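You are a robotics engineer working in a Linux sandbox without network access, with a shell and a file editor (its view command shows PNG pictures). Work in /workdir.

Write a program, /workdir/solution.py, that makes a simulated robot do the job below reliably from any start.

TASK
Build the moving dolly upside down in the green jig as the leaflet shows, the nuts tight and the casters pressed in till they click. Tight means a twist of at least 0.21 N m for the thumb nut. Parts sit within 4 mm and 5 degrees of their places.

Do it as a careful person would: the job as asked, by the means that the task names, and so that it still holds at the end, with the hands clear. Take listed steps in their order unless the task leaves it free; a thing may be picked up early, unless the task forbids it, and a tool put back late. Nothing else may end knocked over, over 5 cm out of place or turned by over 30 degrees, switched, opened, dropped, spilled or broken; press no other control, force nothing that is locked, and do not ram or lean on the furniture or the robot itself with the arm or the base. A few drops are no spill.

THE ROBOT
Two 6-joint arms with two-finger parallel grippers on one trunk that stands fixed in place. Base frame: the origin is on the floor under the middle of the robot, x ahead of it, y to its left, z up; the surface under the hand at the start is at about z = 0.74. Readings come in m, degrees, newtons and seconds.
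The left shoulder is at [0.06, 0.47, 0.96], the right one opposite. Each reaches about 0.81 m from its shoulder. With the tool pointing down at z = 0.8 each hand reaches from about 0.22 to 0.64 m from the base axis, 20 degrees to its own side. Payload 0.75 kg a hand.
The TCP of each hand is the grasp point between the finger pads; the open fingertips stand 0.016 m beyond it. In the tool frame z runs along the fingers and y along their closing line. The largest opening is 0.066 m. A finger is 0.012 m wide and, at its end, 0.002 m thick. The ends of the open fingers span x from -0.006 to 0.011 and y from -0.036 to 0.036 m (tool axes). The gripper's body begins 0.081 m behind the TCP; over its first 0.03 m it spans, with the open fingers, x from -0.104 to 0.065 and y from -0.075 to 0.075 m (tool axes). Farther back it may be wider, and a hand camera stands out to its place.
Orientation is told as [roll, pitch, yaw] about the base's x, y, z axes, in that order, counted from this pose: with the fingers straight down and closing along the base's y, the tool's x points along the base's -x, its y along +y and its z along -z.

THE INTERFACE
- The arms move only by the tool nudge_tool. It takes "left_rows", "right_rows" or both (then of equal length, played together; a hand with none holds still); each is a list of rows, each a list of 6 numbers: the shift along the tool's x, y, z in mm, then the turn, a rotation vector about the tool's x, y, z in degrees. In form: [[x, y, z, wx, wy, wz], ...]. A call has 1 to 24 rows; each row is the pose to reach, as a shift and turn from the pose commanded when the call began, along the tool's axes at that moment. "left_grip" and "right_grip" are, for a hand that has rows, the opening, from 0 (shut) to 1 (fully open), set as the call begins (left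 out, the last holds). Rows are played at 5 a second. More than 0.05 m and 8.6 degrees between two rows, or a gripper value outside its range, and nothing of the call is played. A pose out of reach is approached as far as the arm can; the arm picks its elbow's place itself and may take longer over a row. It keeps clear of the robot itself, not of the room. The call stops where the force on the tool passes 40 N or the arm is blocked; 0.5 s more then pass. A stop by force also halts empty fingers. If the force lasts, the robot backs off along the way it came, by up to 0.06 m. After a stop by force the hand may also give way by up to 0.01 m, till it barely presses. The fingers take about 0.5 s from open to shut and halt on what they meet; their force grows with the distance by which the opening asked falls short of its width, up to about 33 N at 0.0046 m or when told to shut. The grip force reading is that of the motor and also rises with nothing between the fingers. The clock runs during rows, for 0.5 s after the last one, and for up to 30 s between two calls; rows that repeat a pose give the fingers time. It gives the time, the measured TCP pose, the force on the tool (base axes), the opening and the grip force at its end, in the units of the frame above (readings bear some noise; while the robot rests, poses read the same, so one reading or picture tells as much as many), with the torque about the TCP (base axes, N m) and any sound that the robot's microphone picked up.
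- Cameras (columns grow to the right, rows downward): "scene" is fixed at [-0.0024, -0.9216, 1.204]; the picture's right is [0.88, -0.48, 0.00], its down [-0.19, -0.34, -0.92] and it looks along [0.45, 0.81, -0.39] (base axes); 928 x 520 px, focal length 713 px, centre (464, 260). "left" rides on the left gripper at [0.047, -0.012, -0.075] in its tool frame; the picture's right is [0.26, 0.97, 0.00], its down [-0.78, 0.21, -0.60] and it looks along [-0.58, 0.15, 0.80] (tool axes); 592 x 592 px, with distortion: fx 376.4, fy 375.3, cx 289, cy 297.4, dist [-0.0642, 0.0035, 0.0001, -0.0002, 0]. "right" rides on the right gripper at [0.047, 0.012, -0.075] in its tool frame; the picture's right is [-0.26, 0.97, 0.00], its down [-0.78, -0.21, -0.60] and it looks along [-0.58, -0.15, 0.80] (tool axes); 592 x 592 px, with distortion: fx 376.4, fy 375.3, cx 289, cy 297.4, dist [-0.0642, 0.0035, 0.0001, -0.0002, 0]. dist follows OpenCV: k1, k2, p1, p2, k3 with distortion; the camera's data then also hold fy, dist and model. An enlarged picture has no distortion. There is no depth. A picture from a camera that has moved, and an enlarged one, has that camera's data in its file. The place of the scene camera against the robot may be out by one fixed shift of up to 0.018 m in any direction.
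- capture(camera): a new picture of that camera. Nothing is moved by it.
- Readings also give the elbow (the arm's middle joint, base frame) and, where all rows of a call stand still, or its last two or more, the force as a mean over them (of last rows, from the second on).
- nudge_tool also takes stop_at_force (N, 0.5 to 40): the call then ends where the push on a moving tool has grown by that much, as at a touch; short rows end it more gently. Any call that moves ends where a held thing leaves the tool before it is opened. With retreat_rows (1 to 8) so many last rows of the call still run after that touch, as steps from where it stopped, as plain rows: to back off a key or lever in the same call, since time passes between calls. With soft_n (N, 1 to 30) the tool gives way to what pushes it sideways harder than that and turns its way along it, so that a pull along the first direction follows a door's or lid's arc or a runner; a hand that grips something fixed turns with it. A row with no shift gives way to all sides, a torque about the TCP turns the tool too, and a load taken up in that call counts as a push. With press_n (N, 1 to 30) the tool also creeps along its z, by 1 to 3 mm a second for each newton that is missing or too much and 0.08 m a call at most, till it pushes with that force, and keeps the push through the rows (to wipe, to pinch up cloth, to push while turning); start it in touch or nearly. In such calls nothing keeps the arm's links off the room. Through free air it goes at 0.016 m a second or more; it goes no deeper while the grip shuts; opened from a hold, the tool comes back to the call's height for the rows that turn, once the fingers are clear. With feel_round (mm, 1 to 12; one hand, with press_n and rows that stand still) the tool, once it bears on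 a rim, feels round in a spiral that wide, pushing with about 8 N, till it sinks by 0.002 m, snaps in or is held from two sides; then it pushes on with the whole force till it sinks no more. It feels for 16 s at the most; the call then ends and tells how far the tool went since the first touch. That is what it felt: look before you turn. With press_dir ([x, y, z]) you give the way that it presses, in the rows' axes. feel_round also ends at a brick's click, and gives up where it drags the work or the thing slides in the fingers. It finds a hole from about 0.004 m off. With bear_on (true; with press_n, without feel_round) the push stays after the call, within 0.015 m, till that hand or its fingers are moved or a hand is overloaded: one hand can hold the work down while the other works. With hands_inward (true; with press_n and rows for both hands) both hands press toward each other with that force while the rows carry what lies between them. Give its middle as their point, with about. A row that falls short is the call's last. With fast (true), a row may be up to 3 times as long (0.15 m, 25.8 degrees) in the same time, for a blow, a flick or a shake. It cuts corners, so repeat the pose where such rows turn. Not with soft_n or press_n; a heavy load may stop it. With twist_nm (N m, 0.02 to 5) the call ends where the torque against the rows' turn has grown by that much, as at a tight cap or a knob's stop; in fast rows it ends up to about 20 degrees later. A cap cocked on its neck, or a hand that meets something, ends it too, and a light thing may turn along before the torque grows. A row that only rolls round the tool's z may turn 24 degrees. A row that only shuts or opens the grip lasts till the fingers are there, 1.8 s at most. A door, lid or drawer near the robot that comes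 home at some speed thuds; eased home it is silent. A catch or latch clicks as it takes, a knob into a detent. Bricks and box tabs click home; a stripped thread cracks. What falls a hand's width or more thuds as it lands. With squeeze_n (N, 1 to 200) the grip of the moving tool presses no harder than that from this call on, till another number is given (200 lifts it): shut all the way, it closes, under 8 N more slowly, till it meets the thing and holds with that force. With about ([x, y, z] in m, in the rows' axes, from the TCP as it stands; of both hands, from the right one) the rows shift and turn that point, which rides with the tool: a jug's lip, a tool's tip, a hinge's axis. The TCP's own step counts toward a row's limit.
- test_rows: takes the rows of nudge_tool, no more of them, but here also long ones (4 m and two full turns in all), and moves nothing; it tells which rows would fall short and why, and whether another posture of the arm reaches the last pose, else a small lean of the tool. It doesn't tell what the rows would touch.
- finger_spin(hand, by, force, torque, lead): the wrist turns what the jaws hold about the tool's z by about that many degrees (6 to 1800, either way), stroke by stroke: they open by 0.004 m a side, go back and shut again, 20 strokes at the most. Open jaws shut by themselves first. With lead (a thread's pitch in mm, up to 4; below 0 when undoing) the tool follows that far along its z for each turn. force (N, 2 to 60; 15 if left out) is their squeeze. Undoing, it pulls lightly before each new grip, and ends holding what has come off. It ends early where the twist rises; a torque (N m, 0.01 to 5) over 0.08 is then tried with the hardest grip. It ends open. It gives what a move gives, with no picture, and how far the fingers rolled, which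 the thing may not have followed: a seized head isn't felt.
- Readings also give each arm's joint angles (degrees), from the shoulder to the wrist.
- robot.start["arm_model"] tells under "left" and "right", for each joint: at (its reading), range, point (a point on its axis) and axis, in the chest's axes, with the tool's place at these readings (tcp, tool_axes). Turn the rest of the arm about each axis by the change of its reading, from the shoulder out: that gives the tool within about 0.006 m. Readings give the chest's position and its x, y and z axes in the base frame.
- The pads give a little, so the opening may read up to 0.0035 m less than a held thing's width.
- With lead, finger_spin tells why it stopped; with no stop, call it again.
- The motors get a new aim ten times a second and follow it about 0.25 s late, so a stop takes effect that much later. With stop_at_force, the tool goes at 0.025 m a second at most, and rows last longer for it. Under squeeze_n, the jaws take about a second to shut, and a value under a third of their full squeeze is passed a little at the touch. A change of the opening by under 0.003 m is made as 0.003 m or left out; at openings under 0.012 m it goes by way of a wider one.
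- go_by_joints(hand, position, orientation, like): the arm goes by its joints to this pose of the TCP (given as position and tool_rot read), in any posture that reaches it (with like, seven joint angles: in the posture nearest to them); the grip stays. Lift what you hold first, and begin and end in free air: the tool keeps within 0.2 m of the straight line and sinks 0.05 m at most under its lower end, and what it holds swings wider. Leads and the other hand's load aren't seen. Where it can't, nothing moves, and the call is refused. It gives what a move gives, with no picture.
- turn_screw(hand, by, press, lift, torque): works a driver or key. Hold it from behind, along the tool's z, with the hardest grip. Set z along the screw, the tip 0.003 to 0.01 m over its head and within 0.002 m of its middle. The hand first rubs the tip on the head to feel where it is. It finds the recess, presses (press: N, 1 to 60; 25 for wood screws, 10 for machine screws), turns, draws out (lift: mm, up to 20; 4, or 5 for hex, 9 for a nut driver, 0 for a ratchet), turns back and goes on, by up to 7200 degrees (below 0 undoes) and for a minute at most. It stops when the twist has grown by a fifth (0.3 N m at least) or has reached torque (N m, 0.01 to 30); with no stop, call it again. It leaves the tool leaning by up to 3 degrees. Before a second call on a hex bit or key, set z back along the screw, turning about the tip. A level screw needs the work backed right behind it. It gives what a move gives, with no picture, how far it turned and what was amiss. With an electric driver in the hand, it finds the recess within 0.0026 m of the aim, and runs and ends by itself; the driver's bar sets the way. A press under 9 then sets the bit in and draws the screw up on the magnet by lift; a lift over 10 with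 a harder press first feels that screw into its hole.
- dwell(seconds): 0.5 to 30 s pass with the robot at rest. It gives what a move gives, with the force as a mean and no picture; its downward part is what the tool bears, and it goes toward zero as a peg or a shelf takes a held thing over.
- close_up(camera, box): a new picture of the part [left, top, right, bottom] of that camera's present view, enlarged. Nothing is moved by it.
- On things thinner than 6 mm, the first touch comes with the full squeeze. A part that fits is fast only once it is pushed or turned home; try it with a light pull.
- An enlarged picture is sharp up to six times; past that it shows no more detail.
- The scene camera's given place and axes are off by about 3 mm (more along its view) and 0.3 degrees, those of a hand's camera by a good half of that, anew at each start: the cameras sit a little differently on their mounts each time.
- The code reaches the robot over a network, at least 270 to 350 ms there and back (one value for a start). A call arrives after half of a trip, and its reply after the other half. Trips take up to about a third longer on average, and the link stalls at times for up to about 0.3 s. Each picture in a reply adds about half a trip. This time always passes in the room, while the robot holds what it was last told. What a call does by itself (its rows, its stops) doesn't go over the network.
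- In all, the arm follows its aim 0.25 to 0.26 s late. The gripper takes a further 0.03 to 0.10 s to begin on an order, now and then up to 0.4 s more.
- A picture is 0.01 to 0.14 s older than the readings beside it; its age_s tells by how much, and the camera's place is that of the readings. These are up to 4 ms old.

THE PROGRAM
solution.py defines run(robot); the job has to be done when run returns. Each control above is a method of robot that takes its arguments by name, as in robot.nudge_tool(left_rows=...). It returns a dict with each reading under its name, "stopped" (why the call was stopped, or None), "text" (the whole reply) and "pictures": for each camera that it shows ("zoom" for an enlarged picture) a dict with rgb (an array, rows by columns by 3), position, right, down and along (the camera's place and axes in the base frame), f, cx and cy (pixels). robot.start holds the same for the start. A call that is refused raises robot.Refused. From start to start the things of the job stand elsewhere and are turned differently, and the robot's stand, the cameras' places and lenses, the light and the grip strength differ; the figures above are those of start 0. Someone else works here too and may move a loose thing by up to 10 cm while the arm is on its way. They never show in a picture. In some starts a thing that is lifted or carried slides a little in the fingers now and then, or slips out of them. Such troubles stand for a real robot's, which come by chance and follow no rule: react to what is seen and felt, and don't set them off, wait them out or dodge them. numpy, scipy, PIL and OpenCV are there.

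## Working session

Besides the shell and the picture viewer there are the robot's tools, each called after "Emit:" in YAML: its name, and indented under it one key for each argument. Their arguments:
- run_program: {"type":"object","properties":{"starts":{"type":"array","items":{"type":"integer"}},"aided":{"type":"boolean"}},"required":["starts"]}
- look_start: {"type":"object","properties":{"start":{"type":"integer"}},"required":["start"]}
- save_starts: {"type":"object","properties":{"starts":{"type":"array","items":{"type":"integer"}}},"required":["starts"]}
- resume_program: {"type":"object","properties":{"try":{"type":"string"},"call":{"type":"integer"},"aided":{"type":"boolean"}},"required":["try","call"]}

Start 0 reads:
t: 0.0
left_position: [0.3467, 0.0655, 1.0128]
left_tool_rot: [0.9, 0.8, -0.3]
left_ft_force: [-0.5, -0.4, -0.2]
left_ft_torque: [-0.03, -0.03, 0.01]
left_width: 0.066
left_gripper_force: 0.0
left_joint angles: [54.6, 29.8, 0.0, 56.1, 0.2, 95.4, 54.3]
left_elbow: [0.176, 0.3059, 1.191]
right_position: [0.3944, -0.2986, 1.0215]
right_tool_rot: [-0.5, 1.0, 0.2]
right_ft_force: [0.1, 0.2, 0.1]
right_ft_torque: [-0.02, 0.03, 0.01]
right_width: 0.066
right_gripper_force: 0.1
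right_joint angles: [27.1, 4.3, 0.0, 92.2, 0.0, 84.7, 26.9]
right_elbow: [0.133, -0.4331, 1.2551]
chest position: [0.0001, 0.0001, 0.96]
chest axes: [[1.0, -0.0002, 0.0], [0.0002, 1.0, 0.0], [0.0, 0.0, 1.0]]
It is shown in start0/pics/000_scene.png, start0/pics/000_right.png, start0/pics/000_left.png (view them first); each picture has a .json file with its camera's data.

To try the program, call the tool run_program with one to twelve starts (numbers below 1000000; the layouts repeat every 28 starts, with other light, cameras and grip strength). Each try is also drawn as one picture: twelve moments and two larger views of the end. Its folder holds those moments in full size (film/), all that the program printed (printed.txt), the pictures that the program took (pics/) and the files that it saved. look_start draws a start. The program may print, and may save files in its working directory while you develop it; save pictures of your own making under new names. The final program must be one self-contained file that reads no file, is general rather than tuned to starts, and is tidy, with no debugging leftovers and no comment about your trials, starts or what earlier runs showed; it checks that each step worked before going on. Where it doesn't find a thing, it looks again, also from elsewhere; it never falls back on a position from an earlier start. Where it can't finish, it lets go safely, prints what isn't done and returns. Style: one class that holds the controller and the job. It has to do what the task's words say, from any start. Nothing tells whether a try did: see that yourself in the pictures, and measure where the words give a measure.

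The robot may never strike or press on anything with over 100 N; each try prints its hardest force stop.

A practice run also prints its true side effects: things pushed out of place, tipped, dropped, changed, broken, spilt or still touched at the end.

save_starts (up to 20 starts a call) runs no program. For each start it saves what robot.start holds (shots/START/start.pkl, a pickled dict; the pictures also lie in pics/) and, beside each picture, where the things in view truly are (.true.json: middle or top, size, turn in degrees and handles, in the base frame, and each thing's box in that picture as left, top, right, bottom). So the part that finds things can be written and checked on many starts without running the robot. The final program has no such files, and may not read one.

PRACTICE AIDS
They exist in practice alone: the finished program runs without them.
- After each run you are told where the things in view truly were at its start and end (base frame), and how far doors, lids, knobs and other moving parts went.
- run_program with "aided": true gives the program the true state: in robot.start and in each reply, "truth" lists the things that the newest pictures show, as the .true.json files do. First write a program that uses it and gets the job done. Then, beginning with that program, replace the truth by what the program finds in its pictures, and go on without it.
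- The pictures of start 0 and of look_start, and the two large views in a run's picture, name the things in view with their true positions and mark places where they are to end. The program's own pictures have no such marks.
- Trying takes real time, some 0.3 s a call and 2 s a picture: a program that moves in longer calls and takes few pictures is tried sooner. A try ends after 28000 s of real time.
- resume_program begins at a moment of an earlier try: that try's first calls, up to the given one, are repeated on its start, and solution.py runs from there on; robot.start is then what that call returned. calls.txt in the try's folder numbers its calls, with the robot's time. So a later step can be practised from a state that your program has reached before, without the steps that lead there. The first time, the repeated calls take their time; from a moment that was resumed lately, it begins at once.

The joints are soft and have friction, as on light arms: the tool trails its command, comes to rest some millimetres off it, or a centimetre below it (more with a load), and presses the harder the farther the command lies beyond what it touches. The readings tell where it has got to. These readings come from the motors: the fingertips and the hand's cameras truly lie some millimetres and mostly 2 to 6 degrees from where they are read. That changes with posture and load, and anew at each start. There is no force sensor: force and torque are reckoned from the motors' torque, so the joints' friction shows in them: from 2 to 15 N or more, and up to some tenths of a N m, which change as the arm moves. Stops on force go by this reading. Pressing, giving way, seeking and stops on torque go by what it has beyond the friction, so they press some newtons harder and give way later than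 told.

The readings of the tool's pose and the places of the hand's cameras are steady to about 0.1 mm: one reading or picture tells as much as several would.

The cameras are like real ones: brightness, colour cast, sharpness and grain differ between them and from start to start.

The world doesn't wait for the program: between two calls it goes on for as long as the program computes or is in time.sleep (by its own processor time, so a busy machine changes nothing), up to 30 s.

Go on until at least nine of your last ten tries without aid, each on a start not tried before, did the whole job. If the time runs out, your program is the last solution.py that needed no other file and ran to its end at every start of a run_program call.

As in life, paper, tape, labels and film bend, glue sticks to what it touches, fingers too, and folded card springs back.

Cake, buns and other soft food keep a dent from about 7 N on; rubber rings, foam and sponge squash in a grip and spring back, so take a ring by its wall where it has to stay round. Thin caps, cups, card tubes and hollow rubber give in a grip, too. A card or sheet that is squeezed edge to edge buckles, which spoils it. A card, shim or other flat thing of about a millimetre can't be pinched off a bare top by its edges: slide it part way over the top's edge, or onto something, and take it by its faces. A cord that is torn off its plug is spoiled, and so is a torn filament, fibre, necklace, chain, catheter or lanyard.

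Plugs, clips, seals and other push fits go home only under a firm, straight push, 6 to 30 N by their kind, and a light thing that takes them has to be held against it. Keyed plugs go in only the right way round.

```bash
cd /workdir; ls -laR . | head -50; cat start0/pics/*.json; nproc; free -g; python3 -V; pip list 2>/dev/null
```

```text
.:
total 16
drwxr-xr-x  4 agent agent 4096 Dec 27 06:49 .
drwxr-xr-x 22 root  root  4096 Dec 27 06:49 ..
drwxr-xr-x  2 agent agent 4096 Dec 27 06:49 pics
drwxr-xr-x  3 agent agent 4096 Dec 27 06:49 start0

./pics:
total 8
drwxr-xr-x 2 agent agent 4096 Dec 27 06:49 .
drwxr-xr-x 4 agent agent 4096 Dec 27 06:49 ..

./start0:
total 12
drwxr-xr-x 3 agent agent 4096 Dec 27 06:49 .
drwxr-xr-x 4 agent agent 4096 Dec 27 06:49 ..
drwxr-xr-x 2 agent agent 4096 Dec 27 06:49 pics

./start0/pics:
total 1584
drwxr-xr-x 2 agent agent   4096 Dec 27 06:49 .
drwxr-xr-x 3 agent agent   4096 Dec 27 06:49 ..
-rw-r--r-- 1 agent agent    277 Jan  1  1970 000_left.json
-rw-r--r-- 1 agent agent 464126 Jan  1  1970 000_left.png
-rw-r--r-- 1 agent agent    278 Jan  1  1970 000_right.json
-rw-r--r-- 1 agent agent 450682 Jan  1  1970 000_right.png
-rw-r--r-- 1 agent agent    197 Jan  1  1970 000_scene.json
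-rw-r--r-- 1 agent agent 677388 Jan  1  1970 000_scene.png
{"position": [0.3004, 0.0532, 1.0897], "right": [-0.2513, 0.9677, 0.0194], "down": [0.7843, 0.1919, 0.5898], "along": [0.5671, 0.1635, -0.8073], "f": 376.4, "cx": 289.0, "cy": 297.4, "fy": 375.3, "dist": [-0.0642, 0.0035, 0.0001, -0.0002, 0], "model": "radial", "age_s": 0.032}{"position": [0.3476, -0.285, 1.0977], "right": [0.2527, 0.9675, -0.0124], "down": [0.786, -0.1977, 0.5858], "along": [0.5643, -0.1578, -0.8104], "f": 376.4, "cx": 289.0, "cy": 297.4, "fy": 375.3, "dist": [-0.0642, 0.0035, 0.0001, -0.0002, 0], "model": "radial", "age_s": 0.037}{"position": [-0.0024, -0.9216, 1.204], "right": [0.875, -0.4841, 0.0], "down": [-0.1874, -0.3388, -0.922], "along": [0.4464, 0.8068, -0.3872], "f": 712.9, "cx": 464.0, "cy": 260.0, "age_s": 0.044}2
               total        used        free      shared  buff/cache   available
Mem:               3           0           3           0           0           3
Swap:              0           0           0
Python 3.13.15
```

View /workdir/start0/pics/000_scene.png

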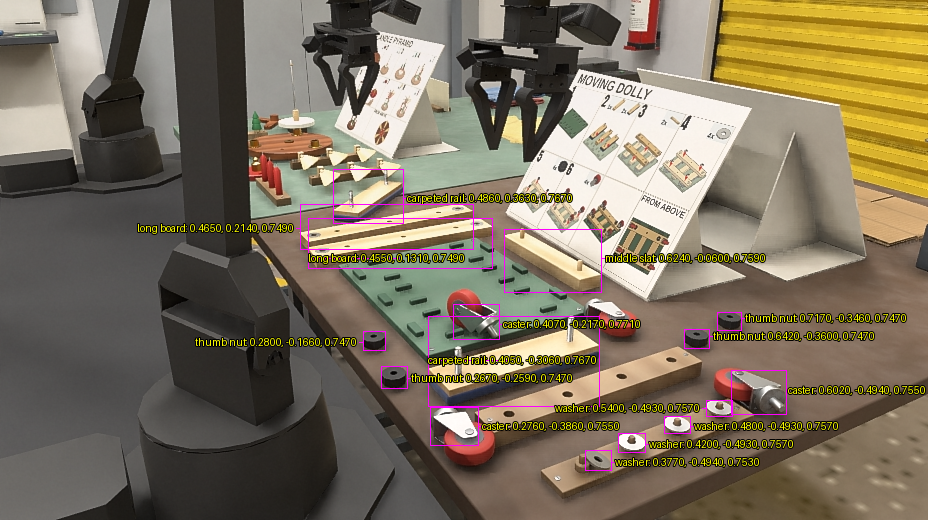

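View /workdir/start0/pics/000_right.png

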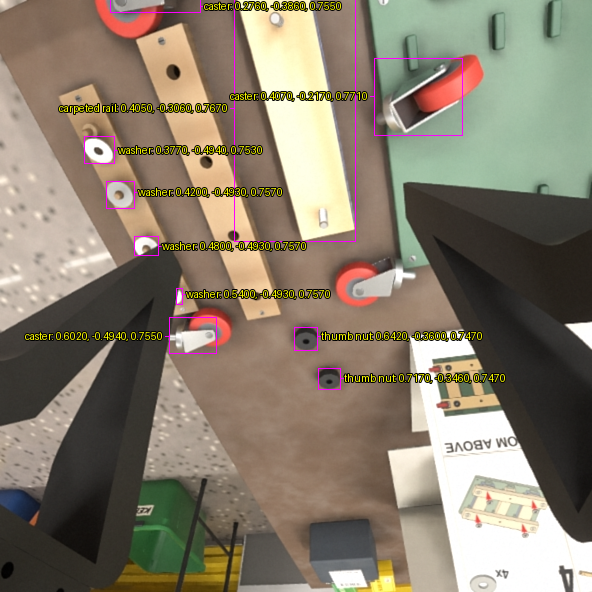

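View /workdir/start0/pics/000_left.png

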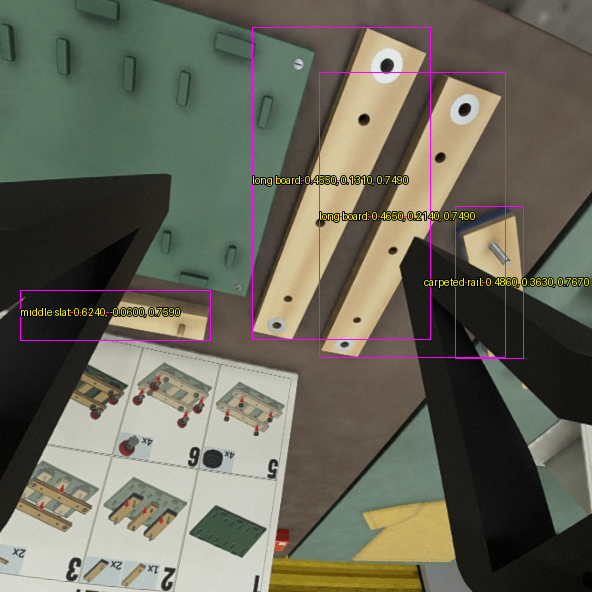

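Emit:
save_starts:
  starts: [0,1,2,3,4,5,6,7,8,9,10,11,12,13]

```text
shots/0: start.pkl, pics/000_scene.true.json, pics/000_right.true.json, pics/000_left.true.json
shots/1: start.pkl, pics/000_scene.true.json, pics/000_right.true.json, pics/000_left.true.json
shots/2: start.pkl, pics/000_scene.true.json, pics/000_right.true.json, pics/000_left.true.json
shots/3: start.pkl, pics/000_scene.true.json, pics/000_right.true.json, pics/000_left.true.json
shots/4: start.pkl, pics/000_scene.true.json, pics/000_right.true.json, pics/000_left.true.json
shots/5: start.pkl, pics/000_scene.true.json, pics/000_right.true.json, pics/000_left.true.json
shots/6: start.pkl, pics/000_scene.true.json, pics/000_right.true.json, pics/000_left.true.json
shots/7: start.pkl, pics/000_scene.true.json, pics/000_right.true.json, pics/000_left.true.json
shots/8: start.pkl, pics/000_scene.true.json, pics/000_right.true.json, pics/000_left.true.json
shots/9: start.pkl, pics/000_scene.true.json, pics/000_right.true.json, pics/000_left.true.json
shots/10: start.pkl, pics/000_scene.true.json, pics/000_right.true.json, pics/000_left.true.json
shots/11: start.pkl, pics/000_scene.true.json, pics/000_right.true.json, pics/000_left.true.json
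shots/12: start.pkl, pics/000_scene.true.json, pics/000_right.true.json, pics/000_left.true.json
shots/13: start.pkl, pics/000_scene.true.json, pics/000_right.true.json, pics/000_left.true.json
```

```bash
cd /workdir; cat > solution.py <<'E'
import numpy as np
from PIL import Image
def run(robot):
    print({k:(v if k!='pictures' else list(v)) for k,v in robot.start.items()})
    print([m for m in dir(robot) if not m.startswith('__')])
    for i,b in enumerate([[500,60,760,310],[560,60,680,180],[630,90,760,210],[500,140,630,260],[600,180,720,300],[330,230,590,370],[420,310,800,510]]):
        r=robot.close_up(camera='scene',box=b)
        print({k:(v if k!='pictures' else {kk:{a:(b if a!='rgb' else b.shape) for a,b in vv.items()} for kk,vv in v.items()}) for k,v in r.items()})
    r=robot.close_up(camera='left',box=[0,330,300,592])
    r=robot.close_up(camera='right',box=[400,310,592,592])
    print(r['text'])
E
python3 -c "import cv2,scipy,numpy;print(cv2.__version__,scipy.__version__,numpy.__version__)"; python3 -c "import matplotlib"; python3 -c "import torch"; python3 -c "import mujoco"; which gcc g++ cc
```

```text
4.12.0 1.16.1 2.3.5Traceback (most recent call last):
  File "<string>", line 1, in <module>
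    import matplotlib
ModuleNotFoundError: No module named 'matplotlib'
Traceback (most recent call last):
  File "<string>", line 1, in <module>
    import torch
ModuleNotFoundError: No module named 'torch'
which: no gcc in (/usr/local/sbin:/usr/local/bin:/usr/sbin:/usr/bin:/sbin:/bin)
which: no g++ in (/usr/local/sbin:/usr/local/bin:/usr/sbin:/usr/bin:/sbin:/bin)
which: no cc in (/usr/local/sbin:/usr/local/bin:/usr/sbin:/usr/bin:/sbin:/bin)
```

Emit:
run_program:
  starts: [0]
  aided: true

```text
start 0: the program ran to its end; ended at 4 s after 9 calls; force stops 0; side effects: none; picture: runs/002_start0/film.png
truly, at the start (base frame, m): middle slat middle [0.624, -0.06, 0.759], turned 1.0 degrees; carpeted rail middle [0.405, -0.306, 0.767], turned -90.0 degrees; long board middle [0.455, 0.131, 0.749], turned -2.0 degrees; carpeted rail middle [0.486, 0.363, 0.767], turned 132.0 degrees; long board middle [0.465, 0.214, 0.749], turned 1.0 degrees; washer middle [0.377, -0.494, 0.753], turned -87.0 degrees; washer middle [0.42, -0.493, 0.757], turned -90.0 degrees; washer middle [0.48, -0.493, 0.757], turned -90.0 degrees; washer middle [0.54, -0.493, 0.757], turned -90.0 degrees; thumb nut middle [0.28, -0.166, 0.747], turned -126.0 degrees; caster middle [0.276, -0.386, 0.755], turned -15.0 degrees; thumb nut middle [0.717, -0.346, 0.747], turned -111.0 degrees; caster middle [0.407, -0.217, 0.771], turned 116.0 degrees; thumb nut middle [0.267, -0.259, 0.747], turned 3.0 degrees; caster middle [0.602, -0.494, 0.755], turned 164.0 degrees; thumb nut middle [0.642, -0.36, 0.747], turned 75.0 degrees
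truly, at the end (base frame, m): middle slat middle [0.624, -0.06, 0.759], turned 1.0 degrees; carpeted rail middle [0.405, -0.306, 0.767], turned -90.0 degrees; long board middle [0.455, 0.131, 0.749], turned -2.0 degrees; carpeted rail middle [0.486, 0.363, 0.767], turned 132.0 degrees; long board middle [0.465, 0.214, 0.749], turned 1.0 degrees; washer middle [0.377, -0.494, 0.753], turned -87.0 degrees; washer middle [0.42, -0.493, 0.757], turned -90.0 degrees; washer middle [0.48, -0.493, 0.757], turned -90.0 degrees; washer middle [0.54, -0.493, 0.757], turned -90.0 degrees; thumb nut middle [0.28, -0.166, 0.747], turned -126.0 degrees; caster middle [0.276, -0.386, 0.755], turned -15.0 degrees; thumb nut middle [0.717, -0.346, 0.747], turned -111.0 degrees; caster middle [0.407, -0.217, 0.771], turned 116.0 degrees; thumb nut middle [0.267, -0.259, 0.747], turned 3.0 degrees; caster middle [0.602, -0.494, 0.755], turned 164.0 degrees; thumb nut middle [0.642, -0.36, 0.747], turned 75.0 degrees
38], 'yaw': 1.0, 'tilt': 0, 'foot_top_z': [0.74, 0.778]}, {'name': 'carpeted rail', 'centre': [0.405, -0.306, 0.767], 'size': [0.056, 0.21, 0.055], 'yaw': -90.0, 'tilt': 0, 'foot_top_z': [0.74, 0.795]}, {'name': 'long board', 'centre': [0.455, 0.131, 0.749], 'size': [0.32, 0.05, 0.018], 'yaw': -2.0, 'tilt': 0, 'foot_top_z': [0.74, 0.758]}, {'name': 'carpeted rail', 'centre': [0.486, 0.363, 0.767], 'size': [0.056, 0.21, 0.055], 'yaw': 132.0, 'tilt': 0, 'foot_top_z': [0.74, 0.795]}, {'name': 'long board', 'centre': [0.465, 0.214, 0.749], 'size': [0.32, 0.05, 0.018], 'yaw': 1.0, 'tilt': 0, 'foot_top_z': [0.74, 0.758]}, {'name': 'washer', 'centre': [0.377, -0.494, 0.753], 'size': [0.026, 0.026, 0.002], 'yaw': -87.0, 'tilt': 20, 'foot_top_z': [0.746, 0.76]}, {'name': 'washer',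 'centre': [0.42, -0.493, 0.757], 'size': [0.026, 0.026, 0.002], 'yaw': -90.0, 'tilt': 0, 'foot_top_z': [0.756, 0.758]}, {'name': 'washer', 'centre': [0.48, -0.493, 0.757], 'size': [0.026, 0.026, 0.002], 'yaw': -90.0, 'tilt': 0, 'foot_top_z': [0.756, 0.758]}, {'name': 'washer', 'centre': [0.54, -0.493, 0.757], 'size': [0.026, 0.026, 0.002], 'yaw': -90.0, 'tilt': 0, 'foot_top_z': [0.756, 0.758]}, {'name': 'thumb nut', 'centre': [0.28, -0.166, 0.747], 'size': [0.029, 0.029, 0.015], 'yaw': -126.0, 'tilt': 0, 'foot_top_z': [0.74, 0.755]}, {'name': 'caster', 'centre': [0.276, -0.386, 0.755], 'size': [0.039, 0.032, 0.064], 'yaw': -15.0, 'tilt': 93, 'foot_top_z': [0.737, 0.773]}, {'name': 'thumb nut', 'centre': [0.717, -0.346, 0.747], 'size': [0.029, 0.029, 0.015], 'yaw': -111.0, 'tilt': 0, 'foot_top_z': [0.74, 0.755]}, {'name': 'caster', 'centre': [0.407, -0.217, 0.771], 'size': [0.039, 0.032, 0.064], 'yaw': 116.0, 'tilt': 52, 'foot_top_z': [0.735, 0.807]}, {'name': 'thumb nut', 'centre': [0.267, -0.259, 0.747], 'size': [0.029, 0.029, 0.015], 'yaw': 3.0, 'tilt': 0, 'foot_top_z': [0.74, 0.755]}, {'name': 'caster', 'centre': [0.602, -0.494, 0.755], 'size': [0.039, 0.032, 0.064], 'yaw': 164.0, 'tilt': 93, 'foot_top_z': [0.737, 0.774]}, {'name': 'thumb nut', 'centre': [0.642, -0.36, 0.747], 'size': [0.029, 0.029, 0.015], 'yaw': 75.0, 'tilt': 0, 'foot_top_z': [0.74, 0.755]}], 'pictures': {'zoom': {'position': array([-0.0024, -0.9216,  1.204 ]), 'right': array([ 0.875 , -0.4841,  0.    ]), 'down': array([-0.1874, -0.3388, -0.922 ]), 'along': array([ 0.4464,  0.8068, -0.3872]), 'f': 1740.9, 'cx': 107.5, 'cy': -106.3, 'age_s': 0.101, 'rgb': (520, 928, 3)}}}
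1.90 times; it has an f, cx and cy of its own
```

```bash
cd /workdir; ls -R runs | head -60; cat runs/002_start0/calls.txt; head -c 9000 runs/002_start0/printed.txt
```

```text
runs:
002_start0

runs/002_start0:
calls.txt
film
film.png
pics
printed.txt
solution.py

runs/002_start0/film:
00_0s.png
01_0s.png
02_0s.png
03_0s.png
04_0s.png
05_0s.png
06_4s.png
07_4s.png
08_4s.png
09_4s.png
10_4s.png
11_4s.png

runs/002_start0/pics:
000_left.json
000_left.png
000_right.json
000_right.png
000_scene.json
000_scene.png
001_zoom.json
001_zoom.png
002_zoom.json
002_zoom.png
003_zoom.json
003_zoom.png
004_zoom.json
004_zoom.png
005_zoom.json
005_zoom.png
006_zoom.json
006_zoom.png
007_zoom.json
007_zoom.png
008_zoom.json
008_zoom.png
009_zoom.json
009_zoom.png
1 0.2 s close_up
2 0.7 s close_up
3 1.1 s close_up
4 1.5 s close_up
5 2.0 s close_up
6 2.4 s close_up
7 2.9 s close_up
8 3.3 s close_up
9 3.7 s close_up
{'stopped': None, 'text': 't: 0.0\nleft_position: [0.3467, 0.0655, 1.0128]\nleft_tool_rot: [0.9, 0.8, -0.3]\nleft_ft_force: [-0.5, -0.4, -0.2]\nleft_ft_torque: [-0.03, -0.03, 0.01]\nleft_width: 0.066\nleft_gripper_force: 0.0\nleft_joint angles: [54.6, 29.8, 0.0, 56.1, 0.2, 95.4, 54.3]\nleft_elbow: [0.176, 0.3059, 1.191]\nright_position: [0.3944, -0.2986, 1.0215]\nright_tool_rot: [-0.5, 1.0, 0.2]\nright_ft_force: [0.1, 0.2, 0.1]\nright_ft_torque: [-0.02, 0.03, 0.01]\nright_width: 0.066\nright_gripper_force: 0.1\nright_joint angles: [27.1, 4.3, 0.0, 92.2, 0.0, 84.7, 26.9]\nright_elbow: [0.133, -0.4331, 1.2551]\nchest position: [0.0001, 0.0001, 0.96]\nchest axes: [[1.0, -0.0002, 0.0], [0.0002, 1.0, 0.0], [0.0, 0.0, 1.0]]', 't': 0.0, 'left_position': [0.3467, 0.0655, 1.0128], 'left_tool_rot': [0.9, 0.8, -0.3], 'left_ft_force': [-0.5, -0.4, -0.2], 'left_ft_torque': [-0.03, -0.03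, 0.01], 'left_width': 0.066, 'left_gripper_force': 0.0, 'left_joint angles': [54.6, 29.8, 0.0, 56.1, 0.2, 95.4, 54.3], 'left_elbow': [0.176, 0.3059, 1.191], 'right_position': [0.3944, -0.2986, 1.0215], 'right_tool_rot': [-0.5, 1.0, 0.2], 'right_ft_force': [0.1, 0.2, 0.1], 'right_ft_torque': [-0.02, 0.03, 0.01], 'right_width': 0.066, 'right_gripper_force': 0.1, 'right_joint angles': [27.1, 4.3, 0.0, 92.2, 0.0, 84.7, 26.9], 'right_elbow': [0.133, -0.4331, 1.2551], 'chest position': [0.0001, 0.0001, 0.96], 'chest axes': [[1.0, -0.0002, 0.0], [0.0002, 1.0, 0.0], [0.0, 0.0, 1.0]], 'truth': [{'name': 'middle slat', 'centre': [0.624, -0.06, 0.759], 'size': [0.04, 0.21, 0.038], 'yaw': 1.0, 'tilt': 0, 'foot_top_z': [0.74, 0.778]}, {'name': 'carpeted rail', 'centre': [0.405, -0.306, 0.767], 'size': [0.056, 0.21, 0.055], 'yaw': -90.0, 'tilt': 0, 'foot_top_z': [0.74, 0.795]}, {'name': 'long board', 'centre': [0.455, 0.131, 0.749], 'size': [0.32, 0.05, 0.018], 'yaw': -2.0, 'tilt': 0, 'foot_top_z': [0.74, 0.758]}, {'name': 'carpeted rail', 'centre': [0.486, 0.363, 0.767], 'size': [0.056, 0.21, 0.055], 'yaw': 132.0, 'tilt': 0, 'foot_top_z': [0.74, 0.795]}, {'name': 'long board', 'centre': [0.465, 0.214, 0.749], 'size': [0.32, 0.05, 0.018], 'yaw': 1.0, 'tilt': 0, 'foot_top_z': [0.74, 0.758]}, {'name': 'washer', 'centre': [0.377, -0.494, 0.753], 'size': [0.026, 0.026, 0.002], 'yaw': -87.0, 'tilt': 20, 'foot_top_z': [0.746, 0.76]}, {'name': 'washer', 'centre': [0.42, -0.493, 0.757], 'size': [0.026, 0.026, 0.002], 'yaw': -90.0, 'tilt': 0, 'foot_top_z': [0.756, 0.758]}, {'name': 'washer', 'centre': [0.48, -0.493, 0.757], 'size': [0.026, 0.026, 0.002], 'yaw': -90.0, 'tilt': 0, 'foot_top_z': [0.756, 0.758]}, {'name': 'washer', 'centre': [0.54, -0.493, 0.757], 'size': [0.026, 0.026, 0.002], 'yaw':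 -90.0, 'tilt': 0, 'foot_top_z': [0.756, 0.758]}, {'name': 'thumb nut', 'centre': [0.28, -0.166, 0.747], 'size': [0.029, 0.029, 0.015], 'yaw': -126.0, 'tilt': 0, 'foot_top_z': [0.74, 0.755]}, {'name': 'caster', 'centre': [0.276, -0.386, 0.755], 'size': [0.039, 0.032, 0.064], 'yaw': -15.0, 'tilt': 93, 'foot_top_z': [0.737, 0.773]}, {'name': 'thumb nut', 'centre': [0.717, -0.346, 0.747], 'size': [0.029, 0.029, 0.015], 'yaw': -111.0, 'tilt': 0, 'foot_top_z': [0.74, 0.755]}, {'name': 'caster', 'centre': [0.407, -0.217, 0.771], 'size': [0.039, 0.032, 0.064], 'yaw': 116.0, 'tilt': 52, 'foot_top_z': [0.735, 0.807]}, {'name': 'thumb nut', 'centre': [0.267, -0.259, 0.747], 'size': [0.029, 0.029, 0.015], 'yaw': 3.0, 'tilt': 0, 'foot_top_z': [0.74, 0.755]}, {'name': 'caster', 'centre': [0.602, -0.494, 0.755], 'size': [0.039, 0.032, 0.064], 'yaw': 164.0, 'tilt': 93, 'foot_top_z': [0.737, 0.774]}, {'name': 'thumb nut', 'centre': [0.642, -0.36, 0.747], 'size': [0.029, 0.029, 0.015], 'yaw': 75.0, 'tilt': 0, 'foot_top_z': [0.74, 0.755]}], 'pictures': ['scene', 'right', 'left'], 'arm_model': {'left': {'at': [54.59, 29.77, 0.0, 56.09, 0.16, 95.38, 54.28], 'range': [[-175.0, 175.0], [-104.0, 70.0], [0.0, 0.0], [2.0, 178.0], [-175.0, 175.0], [-105.0, 126.0], [-175.0, 175.0]], 'point': [[0.06, 0.47, -0.0481], [0.06, 0.47, 0.0], [0.06, 0.47, 0.0], [0.1763, 0.3065, 0.2308], [0.2919, 0.1439, 0.2453], [0.3496, 0.0626, 0.2525], [0.3481, 0.0643, 0.1477]], 'axis': [[0.0, 0.0, -1.0], [0.815, 0.5794, 0.0], [0.0, 0.0, 0.0], [0.815, 0.5794, 0.0], [-0.5779, 0.8129, -0.0721], [0.8151, 0.5793, -0.0028], [0.0148, -0.0161, 0.9998]], 'slides': [False, False, False, False, False, False, False], 'tcp': [0.3468, 0.0658, 0.0528], 'tool_axes': [[-0.9999, 0.0047, 0.0141], [0.0049, 0.9999, 0.016], [-0.014, 0.0161,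 -0.9998]]}, 'right': {'at': [27.14, 4.28, 0.0, 92.16, 0.01, 84.72, 26.9], 'range': [[-175.0, 175.0], [-104.0, 70.0], [0.0, 0.0], [2.0, 178.0], [-175.0, 175.0], [-105.0, 126.0], [-175.0, 175.0]], 'point': [[0.06, -0.47, -0.048], [0.06, -0.47, 0.0], [0.06, -0.47, 0.0], [0.1328, -0.4327, 0.2947], [0.3096, -0.3421, 0.2723], [0.3981, -0.2967, 0.2611], [0.3962, -0.2977, 0.1564]], 'axis': [[0.0, 0.0, 1.0], [-0.4561, 0.8899, 0.0], [0.0, 0.0, 0.0], [-0.4561, 0.8899, 0.0], [0.8843, 0.4532, -0.1121], [-0.4561, 0.8899, 0.0002], [-0.018, -0.009, -0.9998]], 'slides': [False, False, False, False, False, False, False], 'tcp': [0.3946, -0.2985, 0.0614], 'tool_axes': [[-0.9998, -0.0032, 0.0172], [-0.0034, 1.0, -0.009], [-0.0172, -0.009, -0.9998]]}}}
['Refused', '_answer', '_n', 'start']
{'stopped': None, 'text': '2.08 times; it has an f, cx and cy of its own', '2.08 times; it has an f, cx and cy of its own': '', 'truth': [{'name': 'middle slat', 'centre': [0.624, -0.06, 0.759], 'size': [0.04, 0.21, 0.038], 'yaw': 1.0, 'tilt': 0, 'foot_top_z': [0.74, 0.778]}, {'name': 'carpeted rail', 'centre': [0.405, -0.306, 0.767], 'size': [0.056, 0.21, 0.055], 'yaw': -90.0, 'tilt': 0, 'foot_top_z': [0.74, 0.795]}, {'name': 'long board', 'centre': [0.455, 0.131, 0.749], 'size': [0.32, 0.05, 0.018], 'yaw': -2.0, 'tilt': 0, 'foot_top_z': [0.74, 0.758]}, {'name': 'carpeted rail', 'centre': [0.486, 0.363, 0.767], 'size': [0.056, 0.21, 0.055], 'yaw': 132.0, 'tilt': 0, 'foot_top_z': [0.74, 0.795]}, {'name': 'long board', 'centre': [0.465, 0.214, 0.749], 'size': [0.32, 0.05, 0.018], 'yaw': 1.0, 'tilt': 0, 'foot_top_z': [0.74, 0.758]}, {'name': 'washer', 'centre': [0.377, -0.494, 0.753], 'size': [0.026, 0.026, 0.002], 'yaw': -87.0, 'tilt': 20, 'foot_top_z': [0.746, 0.76]}, {'name': 'washer', 'centre': [0.42, -0.493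, 0.757], 'size': [0.026, 0.026, 0.002], 'yaw': -90.0, 'tilt': 0, 'foot_top_z': [0.756, 0.758]}, {'name': 'washer', 'centre': [0.48, -0.493, 0.757], 'size': [0.026, 0.026, 0.002], 'yaw': -90.0, 'tilt': 0, 'foot_top_z': [0.756, 0.758]}, {'name': 'washer', 'centre': [0.54, -0.493, 0.757], 'size': [0.026, 0.026, 0.002], 'yaw': -90.0, 'tilt': 0, 'foot_top_z': [0.756, 0.758]}, {'name': 'thumb nut', 'centre': [0.28, -0.166, 0.747], 'size': [0.029, 0.029, 0.015], 'yaw': -126.0, 'tilt': 0, 'foot_top_z': [0.74, 0.755]}, {'name': 'caster', 'centre': [0.276, -0.386, 0.755], 'size': [0.039, 0.032, 0.064], 'yaw': -15.0, 'tilt': 93, 'foot_top_z': [0.737, 0.773]}, {'name': 'thumb nut', 'centre': [0.717, -0.346, 0.747], 'size': [0.029, 0.029, 0.015], 'yaw': -111.0, 'tilt': 0, 'foot_top_z': [0.74, 0.755]}, {'name': 'caster', 'centre': [0.407, -0.217, 0.771], 'size': [0.039, 0.032, 0.064], 'yaw': 116.0, 'tilt': 52, 'foot_top_z': [0.735, 0.807]}, {'name': 'thumb nut', 'centre': [0.267, -0.259, 0.747], 'size': [0.029, 0.029, 0.015], 'yaw': 3.0, 'tilt': 0, 'foot_top_z': [0.74, 0.755]}, {'name': 'caster', 'centre': [0.602, -0.494, 0.755], 'size': [0.039, 0.032, 0.064], 'yaw': 164.0, 'tilt': 93, 'foot_top_z': [0.737, 0.774]}, {'name': 'thumb nut', 'centre': [0.642, -0.36, 0.747], 'size': [0.029, 0.029, 0.015], 'yaw': 75.0, 'tilt': 0, 'foot_top_z': [0.74, 0.755]}], 'pictures': {'zoom': {'position': array([-0.0024, -0.9216,  1.204 ]), 'right': array([ 0.875 , -0.4841,  0.    ]), 'down': array([-0.1874, -0.3388, -0.922 ]), 'along': array([ 0.4464,  0.8068, -0.3872]), 'f': 1482.8, 'cx': 118.7, 'cy': 416.0, 'age_s': 0.085, 'rgb': (520, 928, 3)}}}
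{'stopped': None, 'text': '4.33 times; it has an f, cx and cy of its own', '4.33 times; it has an f, cx and cy of its own': '', 'truth': [{'name': 'middle slat', 'centre': [0.624, -0.06, 0.759], 'size': [0.04, 0.21, 0.038], 'yaw': 1.0, 'tilt': 0, 'foot_top_z': [0.74, 0.778]}, {'name': 'carpeted rail', 'centre': [0.405, -0.306, 0.767], 'size': [0.056, 0.21, 0.055], 'yaw': -90.0, 'tilt': 0, 'foot_top_z': [0.74, 0.795]}, {'name': 'long board', 'centre': [0.455, 0.131, 0.749], 'size': [0.32, 0.05, 0.018], 'yaw': -2.0, 'tilt': 0, 'foot_top_z': [0.74, 0.758]}, {'name': 'carpeted rail', 'centre': [0.486, 0.363, 0.767], 'size': [0.056, 0.21, 0.055], 'yaw': 132.0, 'tilt': 0, 'foot_top_z': [0.74, 0.795]}, {'name': 'long board', 'centre': [0.465, 0.214, 0.749], 'size': [0.32, 0.05, 0.018], 'yaw': 1.0, 'tilt': 0, 'foot_top_z': [0.74, 0.758]}, {'name': 'washer', 'centre': [0.377, -0.494, 0.753], 'size': [0.026, 0.026, 0.002], 'yaw': -87.0, 'tilt': 20, 'foot_top_z': [0.746, 0.76]}, {'name': 'washer', 'centre': [0.42, -0.493, 0.757], 'size': [0.026, 0.02
```

View /workdir/runs/002_start0/pics/001_zoom.png

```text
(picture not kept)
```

View /workdir/runs/002_start0/pics/006_zoom.png

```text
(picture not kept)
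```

View /workdir/runs/002_start0/pics/007_zoom.png

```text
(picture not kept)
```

View /workdir/runs/002_start0/pics/008_zoom.png

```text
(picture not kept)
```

View /workdir/runs/002_start0/film.png

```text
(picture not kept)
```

```bash
cd /workdir; ls shots/1 shots/1/pics; python3 - <<'E'
from PIL import Image
import json
W=Image.new('RGB',(928*2,520*3))
for k in range(6):
    W.paste(Image.open(f'shots/{k+1}/pics/000_scene.png'),(928*(k%2),520*(k//2)))
W.save('m1.png')
W=Image.new('RGB',(928*2,520*3))
for k in range(6):
    W.paste(Image.open(f'shots/{k+7}/pics/000_scene.png'),(928*(k%2),520*(k//2)))
W.save('m2.png')
print(open('shots/1/pics/000_scene.true.json').read())
E
```

```text
shots/1:
pics
start.pkl

shots/1/pics:
000_left.json
000_left.png
000_left.true.json
000_right.json
000_right.png
000_right.true.json
000_scene.json
000_scene.png
000_scene.true.json
{"time_s": 0.0, "things": [{"name": "middle slat", "centre": [0.625, -0.126, 0.759], "size": [0.04, 0.21, 0.038], "yaw": -3.0, "tilt": 0, "foot_top_z": [0.74, 0.778], "box": [463, 222, 539, 277]}, {"name": "carpeted rail", "centre": [0.379, -0.32, 0.767], "size": [0.056, 0.21, 0.055], "yaw": -90.0, "tilt": 0, "foot_top_z": [0.74, 0.795], "box": [396, 296, 515, 369]}, {"name": "long board", "centre": [0.495, 0.145, 0.749], "size": [0.32, 0.05, 0.018], "yaw": 1.0, "tilt": 0, "foot_top_z": [0.74, 0.758], "box": [306, 193, 442, 247]}, {"name": "carpeted rail", "centre": [0.514, 0.36, 0.767], "size": [0.056, 0.21, 0.055], "yaw": 51.0, "tilt": 0, "foot_top_z": [0.74, 0.795], "box": [295, 166, 384, 193]}, {"name": "long board", "centre": [0.473, 0.223, 0.749], "size": [0.32, 0.05, 0.018], "yaw": 2.0, "tilt": 0, "foot_top_z": [0.74, 0.758], "box": [282, 184, 415, 236]}, {"name": "washer", "centre": [0.36,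 -0.493, 0.757], "size": [0.026, 0.026, 0.002], "yaw": -90.0, "tilt": 0, "foot_top_z": [0.756, 0.758], "box": [506, 384, 523, 397]}, {"name": "washer", "centre": [0.42, -0.493, 0.757], "size": [0.026, 0.026, 0.002], "yaw": -90.0, "tilt": 0, "foot_top_z": [0.756, 0.758], "box": [536, 369, 553, 381]}, {"name": "washer", "centre": [0.48, -0.493, 0.757], "size": [0.026, 0.026, 0.002], "yaw": -90.0, "tilt": 0, "foot_top_z": [0.756, 0.758], "box": [565, 355, 582, 367]}, {"name": "washer", "centre": [0.524, -0.495, 0.753], "size": [0.026, 0.026, 0.002], "yaw": -90.0, "tilt": 21, "foot_top_z": [0.746, 0.76], "box": [586, 346, 602, 361]}, {"name": "thumb nut", "centre": [0.63, -0.283, 0.747], "size": [0.029, 0.029, 0.015], "yaw": -17.0, "tilt": 0, "foot_top_z": [0.74, 0.755], "box": [546, 274, 561, 287]}, {"name": "caster", "centre": [0.545, -0.293, 0.755], "size": [0.039, 0.032, 0.064], "yaw": -92.0, "tilt": 93, "foot_top_z": [0.737, 0.773], "box": [511, 282, 536, 303]}, {"name": "thumb nut", "centre": [0.429, -0.443, 0.747], "size": [0.029, 0.029, 0.015], "yaw": 120.0, "tilt": 0, "foot_top_z": [0.74, 0.755], "box": [519, 353, 537, 369]}, {"name": "caster", "centre": [0.284, -0.465, 0.755], "size": [0.039, 0.032, 0.064], "yaw": -34.0, "tilt": 93, "foot_top_z": [0.737, 0.773], "box": [449, 385, 477, 411]}, {"name": "thumb nut", "centre": [0.62, -0.494, 0.747], "size": [0.029, 0.029, 0.015], "yaw": 113.0, "tilt": 0, "foot_top_z": [0.74, 0.755], "box": [625, 327, 644, 343]}, {"name": "caster", "centre": [0.622, -0.389, 0.755], "size": [0.039, 0.032, 0.064], "yaw": -4.0, "tilt": 93, "foot_top_z": [0.737, 0.773], "box": [576, 292, 611, 315]}, {"name": "thumb nut", "centre": [0.533, -0.454, 0.747], "size": [0.029, 0.029, 0.015], "yaw": 163.0, "tilt": 0, "foot_top_z": [0.74, 0.755], "box":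 [571, 334, 589, 349]}]}
```

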